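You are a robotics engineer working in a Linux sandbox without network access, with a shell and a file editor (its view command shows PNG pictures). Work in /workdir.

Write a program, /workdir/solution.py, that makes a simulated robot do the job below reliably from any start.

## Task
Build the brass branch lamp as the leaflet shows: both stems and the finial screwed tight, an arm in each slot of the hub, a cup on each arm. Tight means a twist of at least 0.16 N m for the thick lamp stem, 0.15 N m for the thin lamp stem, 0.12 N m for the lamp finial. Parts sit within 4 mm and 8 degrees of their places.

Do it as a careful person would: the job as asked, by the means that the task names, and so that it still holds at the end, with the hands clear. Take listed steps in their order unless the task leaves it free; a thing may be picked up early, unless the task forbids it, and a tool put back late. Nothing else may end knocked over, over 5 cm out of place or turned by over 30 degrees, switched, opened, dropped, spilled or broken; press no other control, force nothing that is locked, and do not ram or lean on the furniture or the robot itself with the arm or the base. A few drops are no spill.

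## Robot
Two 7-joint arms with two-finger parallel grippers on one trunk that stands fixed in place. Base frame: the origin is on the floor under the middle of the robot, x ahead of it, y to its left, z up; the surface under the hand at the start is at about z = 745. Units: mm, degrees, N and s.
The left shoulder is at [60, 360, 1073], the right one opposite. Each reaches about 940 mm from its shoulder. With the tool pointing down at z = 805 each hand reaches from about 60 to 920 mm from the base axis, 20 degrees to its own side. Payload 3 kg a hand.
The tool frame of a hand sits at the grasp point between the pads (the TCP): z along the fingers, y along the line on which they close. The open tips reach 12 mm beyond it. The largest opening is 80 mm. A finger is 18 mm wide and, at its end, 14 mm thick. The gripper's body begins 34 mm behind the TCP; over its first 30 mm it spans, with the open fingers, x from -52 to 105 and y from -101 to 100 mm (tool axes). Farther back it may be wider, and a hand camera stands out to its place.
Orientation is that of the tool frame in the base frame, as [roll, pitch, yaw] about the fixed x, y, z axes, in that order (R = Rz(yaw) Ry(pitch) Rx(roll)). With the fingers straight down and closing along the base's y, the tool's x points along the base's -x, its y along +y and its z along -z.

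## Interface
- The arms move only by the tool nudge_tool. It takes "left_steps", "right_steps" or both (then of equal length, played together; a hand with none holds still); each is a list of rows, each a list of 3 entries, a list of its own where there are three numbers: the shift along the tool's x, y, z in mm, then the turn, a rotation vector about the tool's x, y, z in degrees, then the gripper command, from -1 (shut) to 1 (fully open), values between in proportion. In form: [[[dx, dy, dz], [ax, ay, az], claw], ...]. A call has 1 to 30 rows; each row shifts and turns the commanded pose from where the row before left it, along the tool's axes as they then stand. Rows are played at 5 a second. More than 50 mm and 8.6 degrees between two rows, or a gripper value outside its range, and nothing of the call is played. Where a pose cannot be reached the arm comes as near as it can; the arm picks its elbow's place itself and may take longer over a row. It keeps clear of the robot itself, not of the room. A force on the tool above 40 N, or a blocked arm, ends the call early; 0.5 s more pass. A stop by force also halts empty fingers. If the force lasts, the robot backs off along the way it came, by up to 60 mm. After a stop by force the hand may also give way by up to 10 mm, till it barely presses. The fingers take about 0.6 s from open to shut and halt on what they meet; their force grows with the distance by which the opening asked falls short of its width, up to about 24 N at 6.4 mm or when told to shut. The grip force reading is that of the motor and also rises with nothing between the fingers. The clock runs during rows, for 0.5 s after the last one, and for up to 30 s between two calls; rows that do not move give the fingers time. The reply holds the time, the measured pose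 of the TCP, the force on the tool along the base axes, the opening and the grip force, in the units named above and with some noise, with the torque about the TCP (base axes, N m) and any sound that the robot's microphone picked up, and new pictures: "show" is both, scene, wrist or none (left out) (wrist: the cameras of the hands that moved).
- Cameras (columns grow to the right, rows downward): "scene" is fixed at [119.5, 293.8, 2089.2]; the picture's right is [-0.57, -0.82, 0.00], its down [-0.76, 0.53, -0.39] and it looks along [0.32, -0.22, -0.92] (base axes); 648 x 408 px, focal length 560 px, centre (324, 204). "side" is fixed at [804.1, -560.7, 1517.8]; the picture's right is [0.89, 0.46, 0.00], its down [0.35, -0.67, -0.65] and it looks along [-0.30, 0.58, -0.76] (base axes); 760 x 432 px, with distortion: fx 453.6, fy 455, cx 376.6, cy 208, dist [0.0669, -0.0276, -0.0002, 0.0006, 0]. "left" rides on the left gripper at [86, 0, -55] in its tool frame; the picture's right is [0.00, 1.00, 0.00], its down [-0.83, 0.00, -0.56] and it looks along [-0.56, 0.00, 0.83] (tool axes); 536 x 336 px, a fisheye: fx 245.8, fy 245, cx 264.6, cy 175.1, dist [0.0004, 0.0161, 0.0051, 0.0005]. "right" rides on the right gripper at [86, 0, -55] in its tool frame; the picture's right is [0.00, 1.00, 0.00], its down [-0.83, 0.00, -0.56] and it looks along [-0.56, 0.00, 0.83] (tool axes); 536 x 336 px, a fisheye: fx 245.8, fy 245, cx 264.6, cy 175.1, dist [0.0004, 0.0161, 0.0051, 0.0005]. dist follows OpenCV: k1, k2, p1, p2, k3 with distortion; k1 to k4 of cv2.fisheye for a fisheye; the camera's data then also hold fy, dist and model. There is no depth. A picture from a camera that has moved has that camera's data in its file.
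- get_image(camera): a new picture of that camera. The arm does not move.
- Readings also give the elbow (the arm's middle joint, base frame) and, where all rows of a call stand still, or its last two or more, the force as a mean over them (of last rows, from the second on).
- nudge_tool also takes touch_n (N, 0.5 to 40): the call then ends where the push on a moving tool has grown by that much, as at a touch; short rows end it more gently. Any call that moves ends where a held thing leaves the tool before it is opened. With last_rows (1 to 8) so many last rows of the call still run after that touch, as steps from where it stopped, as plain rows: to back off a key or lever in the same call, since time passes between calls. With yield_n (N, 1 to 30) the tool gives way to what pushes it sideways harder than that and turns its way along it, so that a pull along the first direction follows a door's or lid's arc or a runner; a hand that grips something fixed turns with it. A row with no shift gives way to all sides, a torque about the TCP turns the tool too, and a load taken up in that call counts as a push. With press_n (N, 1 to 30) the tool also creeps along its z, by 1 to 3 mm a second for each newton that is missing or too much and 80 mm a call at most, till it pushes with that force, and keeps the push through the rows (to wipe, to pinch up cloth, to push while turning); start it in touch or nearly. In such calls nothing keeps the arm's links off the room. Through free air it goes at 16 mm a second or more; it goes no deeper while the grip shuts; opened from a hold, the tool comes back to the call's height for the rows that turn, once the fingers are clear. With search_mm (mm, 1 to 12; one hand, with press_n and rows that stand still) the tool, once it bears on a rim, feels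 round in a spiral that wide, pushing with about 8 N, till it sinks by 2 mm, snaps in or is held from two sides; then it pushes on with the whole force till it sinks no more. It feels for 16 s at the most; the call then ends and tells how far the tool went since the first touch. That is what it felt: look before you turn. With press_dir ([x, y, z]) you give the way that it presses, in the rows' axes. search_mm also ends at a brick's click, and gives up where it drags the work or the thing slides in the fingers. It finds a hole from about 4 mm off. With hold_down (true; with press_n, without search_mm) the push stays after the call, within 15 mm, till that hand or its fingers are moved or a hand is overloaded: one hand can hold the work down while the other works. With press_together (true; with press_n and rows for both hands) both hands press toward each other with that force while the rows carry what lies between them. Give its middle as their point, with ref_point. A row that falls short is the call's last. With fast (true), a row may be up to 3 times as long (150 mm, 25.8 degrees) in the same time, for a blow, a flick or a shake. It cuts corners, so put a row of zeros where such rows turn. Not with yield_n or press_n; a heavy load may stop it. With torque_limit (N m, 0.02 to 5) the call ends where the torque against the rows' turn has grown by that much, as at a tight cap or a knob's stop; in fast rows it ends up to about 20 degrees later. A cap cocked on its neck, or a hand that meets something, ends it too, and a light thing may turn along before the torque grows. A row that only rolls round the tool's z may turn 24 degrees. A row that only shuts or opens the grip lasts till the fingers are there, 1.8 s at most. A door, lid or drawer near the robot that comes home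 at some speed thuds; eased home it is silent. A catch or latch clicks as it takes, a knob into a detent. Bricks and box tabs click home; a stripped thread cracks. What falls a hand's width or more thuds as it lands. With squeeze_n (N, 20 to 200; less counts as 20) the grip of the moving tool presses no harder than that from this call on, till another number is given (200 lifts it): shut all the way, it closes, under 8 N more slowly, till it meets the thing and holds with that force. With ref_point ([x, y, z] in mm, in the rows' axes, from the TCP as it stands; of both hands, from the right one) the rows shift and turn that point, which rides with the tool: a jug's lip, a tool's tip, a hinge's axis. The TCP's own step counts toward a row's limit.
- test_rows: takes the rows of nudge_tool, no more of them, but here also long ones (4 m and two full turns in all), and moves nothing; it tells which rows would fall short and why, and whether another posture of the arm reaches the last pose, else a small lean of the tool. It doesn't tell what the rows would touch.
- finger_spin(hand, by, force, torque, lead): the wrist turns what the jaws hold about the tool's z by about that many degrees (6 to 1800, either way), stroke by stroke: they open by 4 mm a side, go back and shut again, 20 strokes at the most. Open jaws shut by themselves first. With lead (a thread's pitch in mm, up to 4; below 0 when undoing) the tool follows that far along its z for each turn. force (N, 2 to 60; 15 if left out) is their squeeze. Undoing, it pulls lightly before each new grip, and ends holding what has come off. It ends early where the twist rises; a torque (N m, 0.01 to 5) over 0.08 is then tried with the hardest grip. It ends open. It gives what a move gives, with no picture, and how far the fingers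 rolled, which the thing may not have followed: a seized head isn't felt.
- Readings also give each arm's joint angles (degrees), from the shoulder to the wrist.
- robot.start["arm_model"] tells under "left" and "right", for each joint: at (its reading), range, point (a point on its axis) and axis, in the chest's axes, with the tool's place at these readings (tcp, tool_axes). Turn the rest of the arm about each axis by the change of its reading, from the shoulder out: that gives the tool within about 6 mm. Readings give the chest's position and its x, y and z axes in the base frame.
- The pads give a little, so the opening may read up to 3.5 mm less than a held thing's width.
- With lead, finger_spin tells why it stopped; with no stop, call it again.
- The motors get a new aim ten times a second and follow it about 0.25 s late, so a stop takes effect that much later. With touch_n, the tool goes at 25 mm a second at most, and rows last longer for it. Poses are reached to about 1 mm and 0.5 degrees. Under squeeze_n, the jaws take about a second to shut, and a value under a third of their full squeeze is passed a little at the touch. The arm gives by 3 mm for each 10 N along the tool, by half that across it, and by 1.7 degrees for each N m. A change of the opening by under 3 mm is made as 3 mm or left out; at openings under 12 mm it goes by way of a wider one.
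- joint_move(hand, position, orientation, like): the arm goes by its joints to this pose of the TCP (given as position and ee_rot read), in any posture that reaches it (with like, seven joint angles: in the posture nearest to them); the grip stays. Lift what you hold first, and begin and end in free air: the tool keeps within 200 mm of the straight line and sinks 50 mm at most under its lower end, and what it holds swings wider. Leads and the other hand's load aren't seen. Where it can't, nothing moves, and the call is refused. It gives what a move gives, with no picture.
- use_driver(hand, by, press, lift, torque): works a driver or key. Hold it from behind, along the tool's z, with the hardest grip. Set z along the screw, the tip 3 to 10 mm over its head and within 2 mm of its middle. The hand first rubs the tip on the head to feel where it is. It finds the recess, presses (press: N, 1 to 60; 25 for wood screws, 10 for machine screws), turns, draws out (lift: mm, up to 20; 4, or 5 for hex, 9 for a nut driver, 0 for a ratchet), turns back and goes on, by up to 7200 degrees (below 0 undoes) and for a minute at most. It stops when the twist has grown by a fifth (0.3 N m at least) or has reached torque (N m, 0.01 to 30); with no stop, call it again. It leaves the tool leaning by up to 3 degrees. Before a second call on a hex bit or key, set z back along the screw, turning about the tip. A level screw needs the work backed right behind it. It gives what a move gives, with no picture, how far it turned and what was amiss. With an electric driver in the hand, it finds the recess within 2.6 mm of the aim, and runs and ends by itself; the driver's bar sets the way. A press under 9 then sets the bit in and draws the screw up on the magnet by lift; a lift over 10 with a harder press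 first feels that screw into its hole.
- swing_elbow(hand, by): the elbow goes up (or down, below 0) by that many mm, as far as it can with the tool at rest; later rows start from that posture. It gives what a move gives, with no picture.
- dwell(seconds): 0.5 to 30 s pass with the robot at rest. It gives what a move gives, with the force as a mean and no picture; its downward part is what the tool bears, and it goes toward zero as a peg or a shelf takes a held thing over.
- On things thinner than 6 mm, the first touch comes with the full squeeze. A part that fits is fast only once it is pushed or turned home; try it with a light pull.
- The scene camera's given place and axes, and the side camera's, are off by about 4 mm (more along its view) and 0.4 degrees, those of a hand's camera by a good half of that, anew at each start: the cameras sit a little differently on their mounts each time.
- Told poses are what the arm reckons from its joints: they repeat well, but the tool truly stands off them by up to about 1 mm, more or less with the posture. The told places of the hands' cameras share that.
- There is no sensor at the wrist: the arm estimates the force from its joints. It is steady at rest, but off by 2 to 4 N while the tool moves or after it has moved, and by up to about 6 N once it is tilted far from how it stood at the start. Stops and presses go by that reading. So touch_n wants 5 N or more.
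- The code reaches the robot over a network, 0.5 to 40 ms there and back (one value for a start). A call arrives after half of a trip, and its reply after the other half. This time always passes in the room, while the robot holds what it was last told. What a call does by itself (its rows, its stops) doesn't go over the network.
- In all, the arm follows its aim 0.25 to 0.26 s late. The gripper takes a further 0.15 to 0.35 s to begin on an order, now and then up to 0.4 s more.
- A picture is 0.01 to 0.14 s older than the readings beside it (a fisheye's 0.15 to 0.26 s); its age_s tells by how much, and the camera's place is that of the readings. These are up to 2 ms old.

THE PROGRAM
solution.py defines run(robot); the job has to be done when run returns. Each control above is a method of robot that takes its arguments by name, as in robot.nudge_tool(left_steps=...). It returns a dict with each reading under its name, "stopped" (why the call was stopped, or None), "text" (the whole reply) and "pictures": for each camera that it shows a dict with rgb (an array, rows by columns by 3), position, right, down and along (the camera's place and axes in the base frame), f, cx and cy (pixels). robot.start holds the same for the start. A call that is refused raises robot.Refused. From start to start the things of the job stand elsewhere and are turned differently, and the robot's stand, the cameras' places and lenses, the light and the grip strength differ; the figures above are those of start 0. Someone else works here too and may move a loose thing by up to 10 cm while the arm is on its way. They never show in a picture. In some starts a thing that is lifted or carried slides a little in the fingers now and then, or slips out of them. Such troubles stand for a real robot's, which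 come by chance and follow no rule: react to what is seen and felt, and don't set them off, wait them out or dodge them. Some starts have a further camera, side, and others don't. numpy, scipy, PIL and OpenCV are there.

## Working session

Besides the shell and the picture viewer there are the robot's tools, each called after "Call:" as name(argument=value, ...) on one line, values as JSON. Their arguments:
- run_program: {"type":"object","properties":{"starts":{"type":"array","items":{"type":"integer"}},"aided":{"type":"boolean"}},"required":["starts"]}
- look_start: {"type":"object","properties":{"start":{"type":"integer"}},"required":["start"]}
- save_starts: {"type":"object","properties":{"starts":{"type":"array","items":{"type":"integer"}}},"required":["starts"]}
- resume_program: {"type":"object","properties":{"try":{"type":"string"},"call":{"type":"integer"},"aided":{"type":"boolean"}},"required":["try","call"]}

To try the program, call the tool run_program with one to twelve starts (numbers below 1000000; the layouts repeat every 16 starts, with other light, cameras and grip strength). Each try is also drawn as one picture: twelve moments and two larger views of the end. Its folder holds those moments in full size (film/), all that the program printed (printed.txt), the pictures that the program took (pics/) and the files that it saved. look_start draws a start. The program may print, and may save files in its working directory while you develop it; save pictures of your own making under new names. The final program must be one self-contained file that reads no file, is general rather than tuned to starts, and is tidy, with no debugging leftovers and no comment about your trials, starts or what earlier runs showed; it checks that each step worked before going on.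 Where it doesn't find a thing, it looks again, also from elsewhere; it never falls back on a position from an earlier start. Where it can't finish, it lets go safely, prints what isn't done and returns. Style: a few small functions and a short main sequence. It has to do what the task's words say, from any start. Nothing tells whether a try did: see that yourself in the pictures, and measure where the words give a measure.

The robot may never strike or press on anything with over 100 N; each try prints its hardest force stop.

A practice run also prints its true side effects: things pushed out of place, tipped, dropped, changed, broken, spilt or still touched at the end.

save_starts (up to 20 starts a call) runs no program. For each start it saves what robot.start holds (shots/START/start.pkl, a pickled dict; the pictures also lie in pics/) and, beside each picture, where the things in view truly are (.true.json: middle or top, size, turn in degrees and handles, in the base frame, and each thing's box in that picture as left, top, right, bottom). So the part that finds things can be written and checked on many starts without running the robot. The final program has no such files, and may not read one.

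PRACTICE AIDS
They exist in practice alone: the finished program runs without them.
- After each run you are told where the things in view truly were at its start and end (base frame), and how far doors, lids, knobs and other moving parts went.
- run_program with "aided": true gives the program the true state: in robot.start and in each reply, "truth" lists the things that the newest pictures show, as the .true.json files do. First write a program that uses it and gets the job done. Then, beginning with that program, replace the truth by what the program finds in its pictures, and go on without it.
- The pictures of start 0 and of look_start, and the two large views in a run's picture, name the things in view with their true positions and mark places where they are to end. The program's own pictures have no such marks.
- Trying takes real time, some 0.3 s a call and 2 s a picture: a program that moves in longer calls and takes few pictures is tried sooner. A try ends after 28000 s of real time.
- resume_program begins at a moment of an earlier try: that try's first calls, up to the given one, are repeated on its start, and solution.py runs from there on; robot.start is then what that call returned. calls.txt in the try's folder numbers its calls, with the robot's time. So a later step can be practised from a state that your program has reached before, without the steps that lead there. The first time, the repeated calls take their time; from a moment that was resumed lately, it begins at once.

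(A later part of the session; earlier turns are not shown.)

```bash
cd /workdir && cat src/c_vision.py src/d_search.py
```

```text
# ---------------------------------------------------------------- pictures

MOUNT = pose(np.transpose([[0, 1, 0], [-0.829, 0, -0.559], [-0.559, 0, 0.829]]), [86, 0, -55])
BRASS_COLOUR = np.array([0.76, 0.6, 0.25])
BRASS, DARK = 3, 4   # a view's layers after red, green and blue
FAR = 2000

# A fitted pose, the share of the outline that matches, and by how many the matching points outnumber the others.
Fit = namedtuple("Fit", "pose support merit")


def distance_to(boxes, eye, rays):
    """How far the rays of an eye go till they meet one of the boxes."""
    rays, distance = np.float32(np.moveaxis(rays @ eye[:3, :3].T, -1, 0)), FAR
    for limits in np.float32(boxes - eye[:3, 3:]):
        ends = limits.T[..., None, None] / rays
        near, far = ends.min(0).max(0), ends.max(0).min(0)
        distance = np.minimum(distance, np.where((0 < near) & (near < far), near, FAR))
    return np.float32(distance)


class View:
    """One picture of a hand's camera; solids are the poses and boxes of the hands, which hide what lies behind them."""

    def __init__(self, picture, hand, solids=()):
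        self.hand = hand
        self.told = pose(np.transpose([picture[k] for k in ("right", "down", "along")]), picture["position"])
        self.focal = np.array([picture["f"], picture["fy"]])
        self.centre = np.array([picture["cx"], picture["cy"]])
        self.bend = np.r_[picture["dist"][3::-1], 1]
        rgb = cv2.GaussianBlur(picture["rgb"].astype(np.float32), (0, 0), 0.5)
        red, green, blue = cv2.split(rgb + 3)
        brass = 0.5 + (np.minimum(0.58 * green, 0.8 * green - 0.21 * red) - blue) / green / 0.2
        dark = 2 - 3 * red / cv2.morphologyEx(red, cv2.MORPH_CLOSE, np.ones((21, 21)))
        self.layers = np.dstack([rgb, np.clip(brass, 0, 1), np.clip(dark, 0, 1)])
        spots = (np.dstack(np.indices(green.shape)[::-1]) - self.centre) / self.focal
        self.depth = np.float32(FAR * (norm(spots) < 1.12))
        self.depth[[0, 1, -2, -1]] = self.depth[:, [0, 1, -2, -1]] = 0
        angles = norm(spots[::2, ::2])[..., None] + 1e-6
        bent = angles / np.polyval(self.bend, np.minimum(angles, 1.1) ** 2)
        rays = np.dstack([spots[::2, ::2] / angles * np.sin(bent), np.cos(bent)])
        for place, boxes in solids:
            self.depth = np.minimum(self.depth, cv2.resize(distance_to(boxes, inverse(place) @ self.frame, rays),
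                                                           green.shape[::-1], interpolation=cv2.INTER_NEAREST))
        self.open = self.depth == FAR

    @property
    def frame(self):
        return self.told @ self.hand.camera_error

    def project(self, points):
        frame = self.frame
        local = (points - frame[:3, 3]) @ frame[:3, :3]
        off = np.hypot(local[..., 0], local[..., 1]) + 1e-9
        angle = np.arctan2(off, local[..., 2])
        scale = angle * np.polyval(self.bend, np.minimum(angle, 1.4) ** 2) / off
        return self.centre + self.focal * local[..., :2] * scale[..., None]


def sample(layers, pixels):
    return cv2.remap(np.ascontiguousarray(layers), pixels.astype(np.float32), None, cv2.INTER_LINEAR)


def rim(view, shape, place):
    """Points on the outline of a shape, in its own frame, and their outward normals in the picture."""
    pixels = view.project(apply(place, shape.corners)).astype(np.float32)
    hulls = [first + cv2.convexHull(pixels[first:last], returnPoints=False)[:, 0] for first, last in shape.spans]
    tail, head = np.concatenate(hulls), np.concatenate([np.roll(hull, -1) for hull in hulls])
    run = pixels[head] - pixels[tail]
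    length = norm(run) + 1e-9
    normals = run[:, ::-1] * [1, -1] / length[:, None]
    ends = np.cumsum(length)
    marks = np.arange(0, ends[-1], max(2, ends[-1] / 900))
    edge = np.searchsorted(ends, marks)
    share = ((ends[edge] - marks) / length[edge])[:, None]
    spots = pixels[head[edge]] - share * run[edge]
    beyond = (spots + 0.2 * normals[edge]) @ normals.T - (pixels[tail] * normals).sum(1)
    starts = np.cumsum([0] + [len(hull) for hull in hulls[:-1]])
    points = share * shape.corners[tail[edge]] + (1 - share) * shape.corners[head[edge]]
    keep = np.maximum.reduceat(beyond, starts, axis=1).min(1) > 0
    keep &= norm(apply(place, points) - view.frame[:3, 3]) < sample(view.depth, np.rint(spots)[None])[0]
    return points[keep], normals[edge[keep]]


def find_edges(view, pixels, normals, reach, dark):
    """How far along each normal the shape ends, whether that edge is plain, and whether brass hides it."""
    offsets = np.arange(-reach - 2, reach + 2.1, 0.5)
    spots = pixels[:, None] + offsets[:, None] * normals[:, None]
    profile = sample(view.layers, spots)
    change = profile[:, 5:-3, :3] - profile[:, 3:-5, :3]
    gleam = 0 if dark else change @ BRASS_COLOUR
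    change = np.sqrt(np.maximum((change ** 2).sum(2) - 0.9 * gleam ** 2, 0))
    inside = profile[..., DARK if dark else BRASS]
    step = np.maximum(inside[:, :-8], inside[:, 2:-6]) - np.minimum(inside[:, 8:], inside[:, 6:-2])
    score = change / (change.max(1, keepdims=True) + 1e-6) * np.clip(2 * step - 0.4, 0, 1)
    score /= 1 + (offsets[4:-4] / (1.5 * reach)) ** 2
    best = np.clip(score.argmax(1), 1, score.shape[1] - 2)
    before, peak, after = (score[np.arange(len(best)), best + i] for i in (-1, 0, 1))
    fine = np.clip((after - before) / (2 * (2 * peak - before - after) + 1e-6), -1, 1)
    middle = len(offsets) // 2
    hidden = (profile[:, middle - 3:middle + 5, BRASS].min(1) > 0.5) & (not dark)
    return offsets[4 + best] + 0.5 * fine, peak > 0.3, hidden


def measure(view, shape, place, reach):
    """Weighted errors along an outline, their slopes and points, and how many points match and how many should."""
    local, normals = rim(view, shape, place)
    if not len(local) or shape.dark and apply(inverse(place), view.frame[:3, 3])[2] < 50:
        return np.zeros(0), np.zeros((0, 3)), np.zeros((0, 3)), 0, 0
    points = apply(place, local)
    pixels = view.project(points + np.vstack([np.zeros(3), 0.1 * np.eye(3)])[:, None])
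    error, plain, hidden = find_edges(view, pixels[0], normals, reach, shape.dark)
    weight = plain / np.sqrt(1 + (error / (0.22 * reach)) ** 2) / (0.4 + 0.2 * reach)
    weight *= np.clip(2.4 - 2 * np.abs(error) / reach, 0, 1)
    slopes = ((pixels[1:] - pixels[0]) * normals).sum(2).T / 0.1
    good = plain & (np.abs(error) < 1.3)
    measure.last = pixels[0], normals, error, weight   #DEV
    return weight * error, weight[:, None] * slopes, points, good.sum(), (good | ~hidden).sum()


def change_slopes(slopes, points, frame):
    """The slopes for shifts along and turns about a frame's axes."""
    turns = np.radians(np.cross(points - frame[:3, 3], slopes))
    return np.hstack([slopes @ frame[:3, :3], turns @ frame[:3, :3]])


def changed(change):
    return shift(*change[:3]) @ turn(change[3:])


def fit(shape, guess, views, doubt, pivot=None, start=np.zeros(6), reaches=(8, 6, 5, 4, 3, 3)):
    """Fits a shape to the views; doubt is the uncertainty of the guess along and about the axes of the pivot."""
    pivot = pose(position=apply(guess, shape.middle)) if pivot is None else pivot
    prior, change = np.diag(np.array([*doubt, 0.3]) ** -2), start   # the last unknown is by how much the shape looks too fat
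    for reach in reaches:
        place = pivot @ changed(change) @ inverse(pivot) @ guess
        errors, slopes, points, good, seen = zip(*[measure(view, outline, place, reach)
                                                   for view in views for outline in shape.outlines])
        slopes = np.vstack(slopes)
        slopes = np.c_[change_slopes(slopes, np.vstack(points), pivot @ shift(*change[:3])), norm(slopes)]
        change = change + np.linalg.solve(slopes.T @ slopes + prior, slopes.T @ np.concatenate(errors) - prior[:, :6] @ change)[:6]
    return Fit(pivot @ changed(change) @ inverse(pivot) @ guess, sum(good) / (sum(seen) + 12), 2 * sum(good) - sum(seen))


def locate(shape, guess, views, doubt, pivot=None):
    """Like fit, but where the outline matches badly it also starts from poses round the guess."""
    best = fit(shape, guess, views, doubt, pivot)
    for start in np.random.default_rng(0).uniform(-2.5, 2.5, (24, 6)) * doubt:
        if best.support > 0.72:
            break
        other = fit(shape, guess, views, doubt, pivot, start)
        best = other if other.merit > best.merit + 5 else best
    return best


# ---------------------------------------------------------------- finding the parts

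class Brass:
    """How surely each small cell over the board is brass, from what several views show along it."""

    CELL = np.array([2.0, 2.0, 4.0])

    def __init__(self, views, board):
        self.origin = np.r_[board - [300, 600], TABLE - 4]
        size = (300, 600, 29)
        axes = [self.origin[i] + 2 * (np.arange(0, size[i], 4) + 1.5) for i in (0, 1)]
        coarse = np.stack(np.meshgrid(self.origin[2] + 4 * np.arange(size[2]), *axes, indexing="ij"), -1)
        total, count = np.zeros((2, size[2], size[0], size[1]), np.float32)
        for view in views:
            brass = cv2.dilate(view.layers[..., BRASS], np.ones((2, 2))) * view.open
            layers = np.dstack([brass, view.open]).astype(np.float32)
            for level, pixels in enumerate(view.project(coarse[..., [1, 2, 0]]).astype(np.float32)):
                seen = sample(layers, cv2.resize(pixels, None, fx=4, fy=4))
                total[level] += seen[..., 0]
                count[level] += seen[..., 1]
        self.cells = np.ascontiguousarray(np.moveaxis((total / np.maximum(count, 2)) ** 2, 0, 2))
        self.free = np.zeros(size[:2], bool)
        self.free[45:240, 45:-45] = True

    def index(self, offsets):
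        return np.rint(offsets / self.CELL).astype(int) @ (np.array(self.cells.strides) // 4)

    def columns(self, points):
        return tuple(np.rint((points[:, :2] - self.origin[:2]) / 2).astype(int).T)

    def claim(self, shape, place):
        for x, y in zip(*self.columns(apply(place, shape.cloud))):
            self.free[max(x - 1, 0):x + 2, max(y - 1, 0):y + 2] = False

    def match(self, shape, attitude, floor):
        """Scores and poses of a part that rests in this way, one for each place where it might."""
        core = apply(attitude, shape.core)
        points = apply(attitude, shape.cloud) - core
        around = np.vstack(apply(yaws(45), 5 * X)[:, None] + points)
        around = around[cKDTree(points[:, :2]).query(around[:, :2])[0] > 4.3]
        turns = turn(Z, np.arange(0, shape.step if abs(attitude[2, 2]) > 0.9999 else 360, 8))
        inner, outer = (self.index(apply(turns, np.random.default_rng(0).choice(p, 70))) for p in (points, around))
        height = floor - points[:, 2].min()
        cells = np.argwhere((self.cells[:, :, round((height - self.origin[2]) / 4)] > 0.4) & self.free)
        spots = np.c_[cells * 2 + self.origin[:2], np.full(len(cells), height)]
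        flat, anchors = self.cells.ravel(), self.index(spots - self.origin)[:, None]
        spot, yaw = np.nonzero(flat[anchors[..., None] + inner[:, :12]].mean(2) > 0.45)
        scores = flat[anchors[spot] + inner[yaw]].mean(1) - flat[anchors[spot] + outer[yaw]].mean(1)
        keep = scores > 0.25
        return scores[keep], pose(position=spots[spot[keep]]) @ turns[yaw[keep]] @ shift(*-core) @ attitude


FLAT, ASKEW = [6, 6, 0.3, 0.3, 0.3, 15], [6, 6, 4, 7, 7, 15]


def fit_resting(shape, guess, views):
    """Fits a part that rests flat, or else one that leans on something."""
    best = fit(shape, guess, views, FLAT)
    if 0.3 < best.support < 0.85:
        askew = fit(shape, best.pose, views, ASKEW)
        best = max(best, askew._replace(merit=0.85 * askew.merit), key=lambda result: result.merit)
    return best


def search(brass, views, shape, wanted, floors, likely=np.zeros((0, 4, 4))):
    """Finds up to so many parts of a shape, trying the likely poses first; returns their poses."""
    matches = [brass.match(shape, attitude, floor) for attitude in shape.rests for floor in floors]
    scores, poses = (np.concatenate(column) for column in zip((np.full(len(likely), 9), likely), *matches))
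    favour = np.where(poses[:, 2, 2] > 0.999, 1.1, 1)
    scores, middles, found = scores * favour, apply(poses, shape.middle), []
    for _ in range(wanted + len(likely) + 4):
        scores *= brass.free[brass.columns(apply(poses, shape.core))]
        if len(found) == wanted or not scores.any():
            break
        near = np.flatnonzero((norm(middles - middles[scores.argmax()]) < 16) & (scores > 0.65 * scores.max()))
        top = scores.max()   #DEV
        fits = []
        while len(fits) < 8 and scores[near].any():
            best = near[scores[near].argmax()]
            result = fit_resting(shape, poses[best], views)
            fits.append(result._replace(merit=result.merit * favour[best]))
            distance, angle = gap(poses[near], poses[best])
            scores[near[(distance < 12) & (angle < 10)]] = 0
        best = max(fits, key=lambda result: result.merit)
        search.log.append((shape, best.pose, [round(float(f[1]), 2) for f in fits], top))  #DEV
        if best.support > 0.6:
            found.append(best.pose)
            brass.claim(shape, best.pose)
    return found
search.log = []  #DEV


def find_board(views):
    """The middle of the green board."""
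    xs, ys = np.arange(200, 1100, 2.0), np.arange(-700, 800, 2.0)
    grid = np.stack(np.broadcast_arrays(xs[:, None], ys, BOARD), -1)
    votes = np.zeros(grid.shape[:2], np.float32)
    for view in views:
        red, green, blue = cv2.split(view.layers[..., :3])
        votes += sample(np.float32(np.where((green > 1.25 * red + 3) & (green > 1.1 * blue), 1, -1) * view.open), view.project(grid))
    cover = cv2.blur(np.clip(votes, -1, 1), (401, 161), borderType=cv2.BORDER_CONSTANT)
    row, column = np.unravel_index(cover.argmax(), cover.shape)
    return np.array([xs[row], ys[column]])


def landmarks(brass):
    """Rough poses of the round parts that stand upright on the board."""
    found = []
    for shape in (FOOT, DISH, HUB, THICK, CUP):
        scores, poses = brass.match(shape, np.eye(4), BOARD)
        for _ in range(KIT[shape]):
            if scores.max(initial=0) > 0.5:
                found.append((shape, poses[scores.argmax()]))
                brass.claim(*found[-1])
                scores *= norm(poses[:, :2, 3] - found[-1][1][:2, 3]) > 35
    return found


def calibrate(views, parts):
    """Finds how the cameras sit on their mounts, along with the poses of parts that stand on the board."""
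    hands = list(dict.fromkeys(view.hand for view in views))
    prior = np.diag(np.array([3, 3, 4, 0.4, 0.4, 0.4] * len(hands) + [9, 9, 0.1, 0.1, 0.1, 20] * len(parts)) ** -2.0)
    change = np.zeros((len(hands) + len(parts), 6))
    for reach in (14, 12, 10, 8, 6, 4, 3, 3):
        normal, pull = prior.copy(), -prior @ change.ravel()
        for number, (shape, place) in enumerate(parts, len(hands)):
            place = shift(*change[number, :3]) @ place @ turn(change[number, 3:])
            for view in views:
                errors, slopes, points, good, seen = measure(view, shape, place, reach)
                if reach < 5 and good < 0.5 * seen:
                    continue
                rows = np.zeros((len(errors),) + change.shape)
                rows[:, number] = change_slopes(slopes, points, pose(position=place[:3, 3]))
                rows[:, hands.index(view.hand)] = -change_slopes(slopes, points, view.frame)
                rows = rows.reshape(len(errors), change.size)
                normal += rows.T @ rows
                pull += rows.T @ errors
        change += np.linalg.solve(normal, pull).reshape(-1, 6)
        for hand, error in zip(hands, change):
            hand.camera_error = changed(error)
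    return change  #DEV
```

```bash
cd /workdir && cat src/e_kin.py src/f_body.py src/g_hand.py
```

```text
# ---------------------------------------------------------------- arms

class Chain:
    """The kinematics of one arm."""

    def __init__(self, start, name):
        model = start["arm_model"][name]
        chest = pose(np.transpose(start["chest axes"]), start["chest position"])
        axes = np.array(model["axis"]) @ chest[:3, :3].T
        self.axes = axes / norm(axes)[:, None]
        self.points = apply(chest, model["point"])
        self.cross = np.cross(np.eye(3), self.axes[:, None])
        self.at = np.array(model["at"])
        self.tool = chest @ pose(Rotation.from_matrix(np.transpose(model["tool_axes"])).as_matrix(), model["tcp"])
        self.spin = np.sign(self.axes[6] @ self.tool[:3, 2])   # the last joint's way for a clockwise roll
        self.low, self.high = np.transpose(model["range"]) + [[6], [-6]]
        self.low[[3, 5]] = 36, 4   # short of a stretched elbow and a straight wrist

    def forward(self, joints):
        """The tool's poses, and the points and axes of the joints, for rows of joint angles."""
        angle = np.radians(joints - self.at)[..., None, None]
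        turns = np.eye(3) + np.sin(angle) * self.cross + (1 - np.cos(angle)) * (self.cross @ self.cross)
        moves = pose(turns, self.points - (turns @ self.points[..., None])[..., 0])
        for i in range(1, 7):
            moves[:, i] = moves[:, i - 1] @ moves[:, i]
        points = apply(moves, self.points[:, None])[:, :, 0]
        return moves[:, 6] @ self.tool, points, (moves[..., :3, :3] @ self.axes[..., None])[..., 0]

    def solve(self, goals, seeds, rounds=8):
        """Joint angles near the seeds for the tool's poses, and how awkward they are: endlessly if out of reach."""
        joints, free = np.array(np.broadcast_to(seeds, (len(goals), 7)), float), [0, 1, 3, 4, 5]
        for _ in range(rounds):
            tool, points, axes = self.forward(joints)
            error = np.hstack([(goals - tool)[:, :3, 3] / 300, (goals - tool)[:, :3, 2]])
            slope = np.dstack([np.cross(axes, tool[:, None, :3, 3] - points) / 300, np.cross(axes, tool[:, None, :3, 2])])
            slope = slope[:, free]
            step = np.linalg.solve(slope @ np.swapaxes(slope, 1, 2) + 2e-3 * np.eye(5), slope @ error[..., None])[..., 0]
            step = np.degrees(step) / np.maximum(1, np.abs(step).max(1, keepdims=True) / 0.7)
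            joints[:, free] = np.clip(joints[:, free] + step, self.low[free], self.high[free])
        roll, middle = inverse(tool) @ goals, (self.low[6] + self.high[6]) / 2
        joints[:, 6] += self.spin * np.degrees(np.arctan2(roll[:, 1, 0], roll[:, 0, 0]))
        joints[:, 6] = middle + (joints[:, 6] - middle + 180) % 360 - 180
        spare = np.minimum(joints - self.low, self.high - joints)
        awkward = (np.clip(2 - spare / 12, 0, None) ** 2).sum(1) + np.abs(joints[:, 2]) / 60
        return joints, np.where((norm(error) < 0.004) & (spare[:, 6] > 0), awkward, np.inf)

    def reach(self, goals):
        """Like solve, with the elbow upright or, where that is awkward, swung to either side."""
        joints, awkward = self.solve(goals, [0, 20, 0, 110, 0, 60, 0], 11)
        for swing in (-30, 30):
            bad = np.flatnonzero(awkward > 0.6)
            other, cost = self.solve(goals[bad], [-swing / 2, 20, swing, 110, 0, 60, 0], 11)
            better = cost < awkward[bad]
            joints[bad[better]], awkward[bad[better]] = other[better], cost[better]
        return joints, awkward

    def links(self, joints):
        """For each row of joint angles, the balls that cover the arm down to its wrist."""
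        tool, points, axes = self.forward(joints)
        shoulder, elbow, wrist = points[:, 0], points[:, 3], points[:, 5]
        balls = [(shoulder + share * (points[:, 2] - shoulder), 80) for share in (0.3, 0.55, 0.8)]
        balls += [(elbow + side * axes[:, 3], 72) for side in (-50, 50)]
        backward, rightward = (axes[:, i] * np.sign(self.axes[i] @ way) for i, way in ((4, -X), (5, -Y)))
        balls += [(wrist + back * backward + side * rightward, 64)   # the forearm bends to the right of the wrist
                  for back, side in ((340, 0), (280, 0), (220, 0), (170, 40), (115, 62), (60, 75), (0, 80), (0, 40), (0, -10))]
        balls += [(apply(tool, -back * Z), 60) for back in (250, 195)]
        return np.stack([as_balls(*ball) for ball in balls], 1)


# ---------------------------------------------------------------- the room that a hand takes

BODY = np.array([[(-30, 30), (-102, 102), (-150, -34)],     # palm
                 [(-52, 0), (-18, 18), (-85, -45)],         # plug
                 [(65, 105), (-22, 22), (-78, -34)],        # camera
                 [(0, 85), (-12, 12), (-105, -60)],         # its bracket
                 [(-45, 45), (-45, 45), (-262, -90)]])      # wrist
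FINGER = np.array([[(-9, 9), (0, 16), (-7, 12)], [(-10, 10), (6, 23), (-16, -7)], [(-10, 10), (6, 27), (-34, -16)]])
BODY_SKIN, FINGER_SKIN = skin([box(*b) for b in BODY], 13), skin([box(*b) for b in FINGER], 3.5)
BODY_CORNERS, FINGER_CORNERS = (np.vstack([box(*b) for b in boxes]) for boxes in (BODY, FINGER))
PLAY = 7   # how far each finger opens beyond what it is to take


def as_balls(points, radius=0):
    return np.concatenate([points, np.full(points.shape[:-1] + (1,), radius)], -1)


def finger_points(width, points=FINGER_SKIN):
    one = points + width / 2 * Y
    return np.vstack([one, one * [1, -1, 1]])


def hand_boxes(width):
    """The boxes that hide things from a camera, a little larger than the hand."""
    one = FINGER + width / 2 * Y[:, None]
    return np.sort(np.vstack([BODY, one, one * [[1], [-1], [1]]])) + (-1.5, 1.5)


def hand_balls(tool, *widths):
    """Balls that cover a hand with its fingers at these openings."""
    fingers = np.vstack([finger_points(width) for width in widths])
    return np.vstack([as_balls(apply(tool, BODY_SKIN)), as_balls(apply(tool, fingers))])


def hand_room(tools, widths, balls, play=PLAY):
    """How near a hand at each of these poses comes to the balls, with its fingers shut to a width or opened."""
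    local = inverse(tools)[:, :3].astype(np.float32) @ np.c_[balls[:, :3], np.ones(len(balls))].T.astype(np.float32)
    x, y, z = local[:, 0], np.abs(local[:, 1]), local[:, 2]
    beside = y - np.float32(np.reshape(widths, (-1, 1)) / 2)
    beside -= np.clip(beside - 10, 0, play)
    room = np.full(x.shape, 99 + balls[:, 3], np.float32)
    for boxes, offsets in ((BODY, (x, y, z)), (FINGER, (x, beside, z))):
        for limits in boxes.tolist():
            outside = [np.maximum(low - along, along - high) for along, (low, high) in zip(offsets, limits)]
            np.minimum(room, np.maximum(np.maximum(*outside[:2]), outside[2]), out=room)
    return (room - np.float32(balls[:, 3])).min(1, initial=99)


def ball_room(rows, balls):
    """How near each row of balls comes to the other balls."""
    gaps = (cdist(rows.reshape(-1, 4)[:, :3], balls[:, :3]) - balls[:, 3]).min(1, initial=999)
    return (gaps.reshape(rows.shape[:2]) - rows[..., 3]).min(1)


# ---------------------------------------------------------------- parts and hands

class Part:
    """A part, at an offset from what carries it: another part, a hand or nothing."""

    def __init__(self, shape, offset, carrier=None):
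        self.shape, self.offset, self.carrier = shape, offset, carrier

    @property
    def pose(self):
        return self.carrier.pose @ self.offset if self.carrier else self.offset

    def put(self, place, carrier=None):
        self.offset, self.carrier = inverse(carrier.pose) @ place if carrier else place, carrier

    @property
    def cloud(self):
        return apply(self.pose, self.shape.cloud)


class Hand:
    """One arm with its gripper and its camera."""

    def __init__(self, robot, name):
        self.robot, self.name, self.chain = robot, name, Chain(robot.start, name)
        self.camera_error, self.opening = np.eye(4), 80
        self.part = self.hold = None   # what it holds, and by which of that shape's grasps
        self.read(robot.start)
        self.aim = self.pose

    def read(self, reply):
        position, angles, self.joints, self.width, self.force, self.torque = (
            np.array(reply[f"{self.name}_{key}"])
            for key in ("position", "ee_rot", "joint angles", "grip_width", "force", "wrist_torque"))
        self.pose = pose(Rotation.from_euler("xyz", angles, degrees=True).as_matrix(), position)
        log_reply(self, reply)   #DEV
        return reply

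    def play(self, path=(), still=0, **options):
        """Leads the tool through poses; tells whether nothing stopped it."""
        poses = np.array([self.aim, *path])
        steps = [*(inverse(poses[:-1]) @ poses[1:]), *[np.eye(4)] * still]
        rows = [[step[:3, 3].round(4).tolist(), rotation_vector(step).round(4).tolist(), float(self.opening / 40 - 1)]
                for step in steps]
        for first in range(0, len(rows), 30):
            reply = self.robot.nudge_tool(**{self.name + "_steps": rows[first:first + 30]}, show="none", **options)
            if self.read(reply)["stopped"]:
                break
        free = not reply["stopped"] and gap(self.pose, poses[-1])[0] < 8
        self.aim = poses[-1] if free else self.pose
        return free

    def move(self, goal, step=25):
        if not self.play(line(self.aim, goal, step)):
            raise Trouble(f"the {self.name} hand was stopped on its way")

    def feel(self, goal, step=5, force=6):
        """Goes straight to a pose till something is in the way; returns how far short of it the tool stays."""
        for _ in range(5):
            before = gap(self.pose, goal)[0]
            if self.play(line(self.aim, goal, step), touch_n=force) or not 2.5 < gap(self.pose, goal)[0] < before - 1.5:
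                break
        return gap(self.pose, goal)[0]

    def swing(self, goal, joints):
        """Goes to a pose by the joints; where the tool lies flat the arm's own planner is not trusted with the way."""
        angles = np.linspace(self.joints, joints, 2 + int(np.abs(joints - self.joints).sum() / 8))
        tools = np.array([*self.chain.forward(angles[:-1])[0], goal])
        last = np.flatnonzero(tools[:, 2, 2] < -0.6).max(initial=0)
        done = last if last and self.jump(tools[last], angles[last]) else 0
        if done < len(tools) - 1:
            self.play(tools[done + 1:], fast=True)
            if gap(self.pose, goal)[0] < 8 and np.abs(joints - self.joints).max() > 12:
                self.jump(goal, joints)
        if gap(self.pose, goal)[0] > 8:
            raise Trouble(f"the {self.name} arm was stopped on its way")

    def jump(self, goal, joints):
        """One move by the joints; tells whether the robot took it on."""
        angles = Rotation.from_matrix(goal[:3, :3]).as_euler("xyz", degrees=True)
        try:
            reply = self.read(self.robot.joint_move(hand=self.name, position=goal[:3, 3].tolist(),
                                                    orientation=angles.tolist(), like=joints.tolist()))
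        except self.robot.Refused:
            log("REFUSED", joints)  #DEV
            return False
        if np.abs(joints - self.joints).max() > 8: log("POSTURE", joints)  #DEV
        self.aim = self.pose
        if reply["stopped"]:
            raise Trouble(f"the {self.name} arm has met something")
        return True

    def grip(self, opening):
        self.opening = min(opening, 80)
        if not self.play(still=1):
            self.play(still=1)

    def look(self):
        time.sleep(0.3)   # a picture is that old
        picture = self.robot.get_image(camera=self.name)["pictures"][self.name]
        log_picture(self, picture)   #DEV
        return View(picture, self, [(hand.pose, hand_boxes(hand.width)) for hand in (self, self.other)])

    @property
    def empty(self):
        return not self.part or self.width < 0.4 * self.part.shape.widths[self.hold]

    @property
    def grasp(self):
        """The tool's pose on the part that it holds."""
        return inverse(self.part.offset)

    def balls(self, joints=None):
        """The whole arm as an obstacle: as it stands, or at these joint angles."""
        tool = self.pose if joints is None else self.chain.forward(joints[None])[0][0]
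        links = self.chain.links((self.joints if joints is None else joints)[None])[0]
        pillar = as_balls(self.chain.points[0] - np.outer((0, 90, 180, 270), Z), 105)
        return np.vstack([hand_balls(tool, self.width)[::3], links[:-2], pillar])

    @property
    def parked(self):
        """Its joint angles when it is out of the way."""
        return np.array([-8, -20, 0, 140, 0, 60, np.clip(self.joints[6], -185, 95)])

    def effort(self, joints):
        """The cost of going to each row of joint angles, and of getting away again."""
        return np.abs(joints - self.joints).max(1) / 100 + norm((joints - self.parked)[:, :6]) / 60
```

```bash
cd /workdir && cat src/h_bench.py src/i_plan.py
```

```text
# ---------------------------------------------------------------- the bench

BACK = shift(z=np.array([0, -25, -60]))   # the way of the tool out of a grasp
BLOCKS = as_balls(np.vstack(apply(RACK, skin([box((-11, 11), (-16, 16), (0, 20))], 4))))
LEAFLET = as_balls(np.array([(170 + 0.736 * z, y, z - 8) for z in range(0, 270, 11) for y in range(-330, 331, 20)]))


class Bench:
    """What the robot knows: where the board is, which parts lie loose and which make up the lamp so far."""

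    def __init__(self, robot):
        self.hands = left, right = Hand(robot, "left"), Hand(robot, "right")
        left.other, right.other = right, left
        self.board = find_board([View(robot.start["pictures"][hand.name], hand) for hand in self.hands])
        self.loose, self.lamp = [], []

    def mounted(self, shape):
        return [part for part in self.lamp if part.shape is shape]

    def obstacles(self, without=None):
        parts = self.loose + self.lamp + [hand.part for hand in self.hands if hand.part]
        fixed = np.vstack([BLOCKS, LEAFLET]) + [*self.board, BOARD, 0]
        return np.vstack([fixed] + [as_balls(part.cloud) for part in parts if part is not without])

    def height(self, points):
        """How high the lowest of each row of points is above the board or the table."""
        on_board = (np.abs(points[..., :2] - self.board) < (163, 403)).all(-1)
        return (points[..., 2] - np.where(on_board, BOARD, TABLE)).min(-1)

    def tip_height(self, tools, widths):
        """The height of the fingers, shut to these widths or opened."""
        return self.height(np.hstack([apply(tools @ shift(y=side * (widths / 2 + play)), FINGER_CORNERS * [1, side, 1])
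                                      for side in (-1, 1) for play in (0, PLAY)]))

    def room(self, hand, tools, joints, widths, balls, play=PLAY, load=np.zeros((0, 3))):
        """How near a hand, its arm and its load come to the balls or to the board, at each pose."""
        if not len(tools):
            return np.zeros(0)
        near = (np.abs(balls[:, :3] - tools[:, :3, 3].mean(0)) < np.ptp(tools[:, :3, 3], axis=0) + 270).all(1)
        sparse = (balls[:, 3] > 0) | (np.arange(len(balls)) % 5 == 0)
        arm = np.hstack([hand.chain.links(joints), as_balls(apply(tools, load), 2)])
        return np.min([hand_room(tools, widths, balls[near], play), ball_room(arm, balls[sparse]),
                       self.height(apply(tools, BODY_CORNERS)), self.height(arm[..., :3] - arm[..., 3:] * Z)], 0)

    def rate(self, hand, ways, widths, without=None, other=None):
        """The cost of each way, a row of the tool's poses, and the joint angles at its poses.

        The other arm counts as parked unless its balls are given.
        """
        balls = np.vstack([self.obstacles(without), hand.other.balls(hand.other.parked) if other is None else other])
        angles, awkward = hand.chain.reach(ways[:, 0])
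        joints, room, widths = [], np.full(len(ways), 99.0), np.broadcast_to(widths, len(ways))
        for tools in np.swapaxes(ways, 0, 1):
            joints.append(hand.chain.solve(tools, angles, 5))
            awkward = np.where(np.abs(joints[-1][0] - angles).max(1) < 45, np.maximum(awkward, joints[-1][1]), np.inf)
            angles, live = joints[-1][0], np.isfinite(awkward) & (room > 1)
            room[live] = np.minimum(room[live], self.room(hand, tools[live], angles[live], widths[live], balls))
        return awkward + np.where(room > 1, 10 / np.maximum(room, 1), np.inf), np.stack([q for q, _ in joints], 1)


# ---------------------------------------------------------------- getting about

def cheapest_route(stations, risk):
    """The stations between the first and the second on the cheapest route, or None; risks are weighed only when needed."""
    costs, weighed = 30 + (np.abs(stations[:, None] - stations) * [2, 2, 1, 2, 1, 1, 1]).max(2), set()
    while len(weighed) < 700:
        totals, onward = dijkstra(costs.T, indices=1, return_predecessors=True)
        if np.isinf(totals[0]):
            break
        route = [0]
        while route[-1] != 1:
            route.append(onward[route[-1]])
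        legs = set(zip(route, route[1:])) - weighed
        if not legs:
            log("  travel vias", len(route) - 2, "of", len(stations), "checked", len(weighed), "cost %.0f" % totals[0])  #DEV
            return stations[route[1:-1]]
        for leg in legs:
            costs[leg] += risk(*stations[list(leg)])
        weighed |= legs


def travel(bench, hand, goal, joints):
    """Takes a hand through free air to a pose, by the quickest route that keeps clear of everything."""
    balls = np.vstack([bench.obstacles(hand.part)[::3], hand.other.balls()])
    load = apply(hand.part.offset, hand.part.shape.cloud[::8]) if hand.part else np.zeros((0, 3))

    def room(angles):
        tools = hand.chain.forward(angles)[0]
        tips = bench.tip_height(tools, np.full(len(tools), hand.width))
        return np.minimum(bench.room(hand, tools, angles, hand.width, balls, 0, load), tips), tools[:, :3, 3]

    def around(place, seed):
        steps = box((-70, 0), (0, 130 * np.sign(hand.chain.points[0, 1])), (0, 50, 110, 190))[1:]
        angles, awkward = hand.chain.solve(np.array([*shift(*steps.T) @ place, place @ BACK[2]]), seed)
        return angles[np.isfinite(awkward) & (np.abs(angles - seed).max(1) < 80)]

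    def risk(first, last):
        rooms, spots = room(np.linspace(first, last, 4 + int(np.abs(first - last).max() / 5)))
        lack = (np.minimum(22, (end_rooms + 0.3 * cdist(spots, places)).min(1)) - 4 - rooms).max()
        bulge = norm(spots - np.linspace(spots[0], spots[-1], len(spots))).max()
        sag = min(spots[0, 2], spots[-1, 2]) - spots[:, 2].min()
        return np.inf if lack > 9 or bulge > 150 or sag > 35 else 40 * max(lack, 0)

    ends = np.array([hand.joints, joints])
    end_rooms, places = room(ends)
    vias = np.vstack([around(hand.pose, hand.joints), around(goal, joints), ends.mean(0), (*hand.parked[:6], ends[:, 6].mean())])
    for count in (0, 100, 250):   # where the plain stations are not enough, others are scattered between the ends
        blends = np.random.default_rng(count).dirichlet([0.4, 0.4, 0.2], (count, 7)) @ np.vstack([ends, hand.parked])
        strays = np.random.default_rng(count).normal(np.diagonal(blends, 0, 1, 2), (12, 12, 0, 12, 12, 12, 12))
        stations = np.vstack([vias, np.clip(strays, hand.chain.low, hand.chain.high)])
        rooms, spots = room(stations)
        inside = (np.abs(spots - (560, 0, 1030)) < (260, 560, 230)).all(1)
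        route = cheapest_route(np.vstack([ends, stations[(rooms > 15) & inside]]), risk)
        if route is not None:
            for via in route:
                hand.swing(hand.chain.forward(via[None])[0][0], via)
            return hand.swing(goal, joints)
    raise Trouble(f"the {hand.name} hand finds no clear route")


def park(bench, hand):
    if np.abs(hand.joints - hand.parked).max() > 12:
        travel(bench, hand, hand.chain.forward(hand.parked[None])[0][0], hand.parked)


def sights(target, headings, slopes, distances, glances=(0,)):
    """The tool's poses in which its camera sees a target, along a heading and down a slope, so far off its own axis."""
    heading, slope, distance, glance = np.transpose(list(product(headings, slopes, distances, glances)))
    eyes = shift(*target) @ turn(Z, heading) @ turn(Y, 90 + slope) @ shift(z=-distance)
    return eyes @ turn(Z, 90) @ turn(X, glance) @ inverse(MOUNT)


def peek(bench, hand, tools, costs, other=None):
    """Takes a picture from the best of these poses; returns a list that is empty if there is room at none."""
    rating, joints = bench.rate(hand, tools[:, None], hand.width, hand.part, other)
    best = np.argmin(rating + costs + hand.effort(joints[:, 0]) / 2)
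    if np.isinf(rating[best]):
        return []
    log("  peek", hand.name, "rating %.1f cost %.1f" % (rating[best], costs[best]), "eye", (tools[best] @ MOUNT)[:3, 3], "tilt %.0f" % np.degrees(np.arccos(-tools[best, 2, 2])))  #DEV
    if other is None:
        park(bench, hand.other)
    travel(bench, hand, tools[best], joints[best, 0])
    return [hand.look()]


def peek_from(bench, hand, eye, heading, slope):
    """Takes a picture from a point, or from farther back if there is no room."""
    distances = np.arange(0, 200, 30)
    return peek(bench, hand, sights(eye, [heading], [slope], distances), distances / 60)


# ---------------------------------------------------------------- looking round

def survey(bench, aside=0):
    """Looks over the whole board and finds the loose parts; the first time it also calibrates the cameras."""
    views, turned = [], []
    for hand, side in zip(bench.hands, (1, -1)):
        for x, y, slope in ((-110, 110, 75), (-40, 110, 58), (-40, 310, 58), (-110, 310, 75)):
            views += peek_from(bench, hand, (*bench.board + (x, side * y + aside), 985), 0, slope)
        for heading in (90, -90) * (not bench.lamp):
            turned += peek_from(bench, hand, (*bench.board + (-60, 250 * side + 20 - 86 * np.sign(heading)), 945), heading, 56)
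    if not bench.lamp:
        change = calibrate(views + turned, landmarks(Brass(views, bench.board)))
        log("calibration", change[:2].ravel())  #DEV
        bench.board = find_board(views)
    brass = Brass(views, bench.board)
    for place in search(brass, views, FOOT, 1, [BOARD]):
        bench.lamp = bench.lamp or [Part(FOOT, np.eye(4))]
        bench.lamp[0].offset = pose(bench.lamp[0].offset[:3, :3], (*place[:2, 3], BOARD))
    bench.loose = []
    for shape, count in list(KIT.items())[1:]:
        count -= len(bench.mounted(shape)) + sum(hand.part.shape is shape for hand in bench.hands if hand.part)
        tries = [([BOARD, BOARD - 4, BOARD + 20], shift(*bench.board, BOARD) @ IN_RACK) if shape is ARM else ([BOARD],), ([TABLE],)]
        for options in tries:
            places = search(brass, views, shape, count, *options) if count else []
            bench.loose += [Part(shape, place) for place in places]
            count -= len(places)
    log_bench(bench)  #DEV


# ---------------------------------------------------------------- choosing grasps

HANDOVER, RELAY = 8, 12   # the costs of passing a part to the other hand, and of doing so by way of the board
HOVER = 5                 # how far above its carrier a part is aimed


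def seating_ways(bench, hand, shape, goal, grasps, widths):
    """For each grasp the least cost of seating the part with it, the part's pose then, the tool's way and its first joint angles.

    The way leads from beside the goal to above it, down and back out.
    """
    goals = goal @ shape.turns
    tools = goals @ grasps[:, None]
    over = shift(z=shape.entry + HOVER) @ tools
    ways = np.stack([np.stack([over @ shift(0, side, -45), over, tools, tools @ BACK[2]], 2) for side in (-60, 60)], 2)
    ways = ways.reshape(-1, 4, 4, 4)
    cost, joints = bench.rate(hand, ways, np.repeat(widths, 2 * len(goals)), hand.part)
    cost += (shape is not ARM) * (np.abs(ways[:, 1, 0, 1]) + hand.effort(joints[:, 0]) / 9)   # fingers left and right, in sight
    crossing = (bench.lamp[0].pose - goal)[1, 3] * np.sign(hand.chain.points[0, 1])
    cost += np.clip(crossing / 2 - 5, 0, 20)   # an arm that reaches past the lamp leaves the other no room to watch
    best = cost.reshape(len(grasps), -1).argmin(1)
    rows = best + 2 * len(goals) * np.arange(len(grasps))
    return cost[rows], goals[best // 2], ways[rows], joints[rows, 0]


def meeting_places(bench):
    """The poses of a part in which the hands may pass it, over the board."""
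    spots = np.array([(bench.board[0] - 110, y, z) for y in (-190, -70, 70, 190) for z in (900, 990, 1080)])
    return (pose(position=spots)[:, None] @ yaws(30)).reshape(-1, 4, 4)


def crowding(shape, grasp, width):
    """While one hand has this grasp, the cost of each turn of each grasp for the other hand."""
    balls = np.vstack([hand_balls(grasp, width, width + 2 * PLAY), hand_balls(grasp @ BACK[1], width + 2 * PLAY)[::3]])
    balls = balls[norm(balls[:, :3]) < 190]
    tools, widths = (shape.turns[:, None] @ shape.grasps).reshape(-1, 4, 4), np.tile(shape.widths, len(shape.turns))
    room = hand_room(tools, widths, balls)
    room[room > 2] = np.minimum(room[room > 2], hand_room(tools[room > 2] @ BACK[1], widths[room > 2], balls))
    return np.where(room > 2, 15 / np.maximum(room, 2), np.inf).reshape(len(shape.turns), -1)


@cache
def passes(bench, shape):
    """For each giving hand, the cost of a handover from each grasp to each grasp."""
    tools = meeting_places(bench)[:, None, None] @ shape.turns[:, None] @ shape.grasps
    awkward = {hand: hand.chain.reach(tools.reshape(-1, 4, 4))[1].reshape(tools.shape[:3]) for hand in bench.hands}
    tight = np.array([crowding(shape, *grasp) for grasp in zip(shape.grasps, shape.widths)])
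    return {hand: HANDOVER + (awkward[hand][:, 0, :, None, None] + awkward[hand.other][:, None] + tight).min((0, 2))
            for hand in bench.hands}


def relay_cost(shape, direct):
    """For each grasp, the cost of setting the part down and picking it up anew: small if it then stands upright."""
    return RELAY + min(cost.min() for cost in direct.values()) + np.where(shape.seating & (shape is not ARM), 0, 35)


def prospects(bench, shape, goal):
    """For each hand and grasp, the cost of seating the part at once, and the least cost by any means."""
    direct = {hand: np.full(len(shape.grasps), np.inf) for hand in bench.hands}
    for hand, cost in direct.items():
        cost[shape.seating] = seating_ways(bench, hand, shape, goal, shape.grasps[shape.seating], shape.widths[shape.seating])[0]
    relayed = relay_cost(shape, direct)
    least = first = {hand: np.minimum(direct[hand], relayed) for hand in direct}
    for _ in range(3):
        least = {hand: np.minimum(first[hand], (passes(bench, shape)[hand] + least[hand.other]).min(1)) for hand in direct}
    return direct, least


def approaches(bench, part):
    """The tool's poses on a loose part, levelled, set aside and raised to clear the board, with their costs, grasps and turns."""
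    shape = part.shape
    options = np.array(list(product(range(len(shape.turns)), range(len(shape.grasps)), (0, 1, 2), (0, -4, 4))))
    ideal = part.pose @ shape.turns[options[:, 0]] @ shape.grasps[options[:, 1]]
    levelling = np.degrees(np.arctan2(ideal[:, 2, 1], -ideal[:, 2, 2])) * options[:, 2] / 2
    keep = (ideal[:, 2, 2] < -0.4) & (np.abs(levelling) < 25) & ((np.abs(levelling) > 2) | (options[:, 2] == 0))
    (turns, holds, _, aside), ideal, levelling = options[keep].T, ideal[keep], levelling[keep]
    tools, widths = ideal @ turn(X, levelling) @ shift(y=aside), shape.widths[holds]
    tools = shift(z=np.maximum(0.5 - bench.tip_height(tools, widths), 0)) @ tools
    loss = np.max([apply((tools - ideal) @ shift(y=side * widths / 2), 12 * Z)[:, 2] for side in (-1, 1)], 0)
    cost = (loss / 4) ** 2 + np.abs(levelling) / 30 + 3 * (1 + tools[:, 2, 2]) + np.abs(aside) / 2
    keep = (loss < 7.5) & (widths + 2 * np.abs(aside) < 75)
    return tools[keep], cost[keep], holds[keep], turns[keep]


Pick = namedtuple("Pick", "cost hand part tool hold turn joints")


def best_pick(bench, hands, parts, least=None, earlier=None):
    """The cheapest way to pick up one of the parts, given the later costs of each grasp; those near an earlier choice are cheaper."""
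    picks = []
    for part in parts:
        tools, cost, holds, turns = approaches(bench, part)
        if earlier:
            cost += gap(tools, earlier.tool)[1] / 15 + gap(tools, earlier.tool)[0] / 10
        crowded = min(norm((part.pose - bench.lamp[0].pose)[:2, 3]), 200) / 15   # such parts go before the lamp spreads
        for hand in hands:
            rating, joints = bench.rate(hand, tools[:, None] @ BACK, part.shape.widths[holds], part)
            rating += cost + crowded + (least[hand][holds] if least else 0)
            picks += [Pick(rating[i], hand, part, tools[i], holds[i], part.shape.turns[turns[i]], joints[i, -1])
                      for i in np.flatnonzero(np.isfinite(rating))]
    return min(picks, key=lambda pick: pick.cost, default=None)


def next_pick(bench, shape, least):
    """The best pick of a part of this shape or, if all are hemmed in, of the nearest part that may be in the way."""
    parts = [part for part in bench.loose if part.shape is shape]
    choice = best_pick(bench, bench.hands, parts, least)
    distances = {other: min((cdist(part.cloud[::4], other.cloud[::4]).min() for part in parts), default=np.inf)
                 for other in bench.loose if other not in parts}
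    for other in sorted(distances, key=distances.get):
        if not choice and distances[other] < 80:
            choice = best_pick(bench, bench.hands, [other])
    if not choice:
        raise Trouble(f"no {shape.name} can be taken")
    return choice
```

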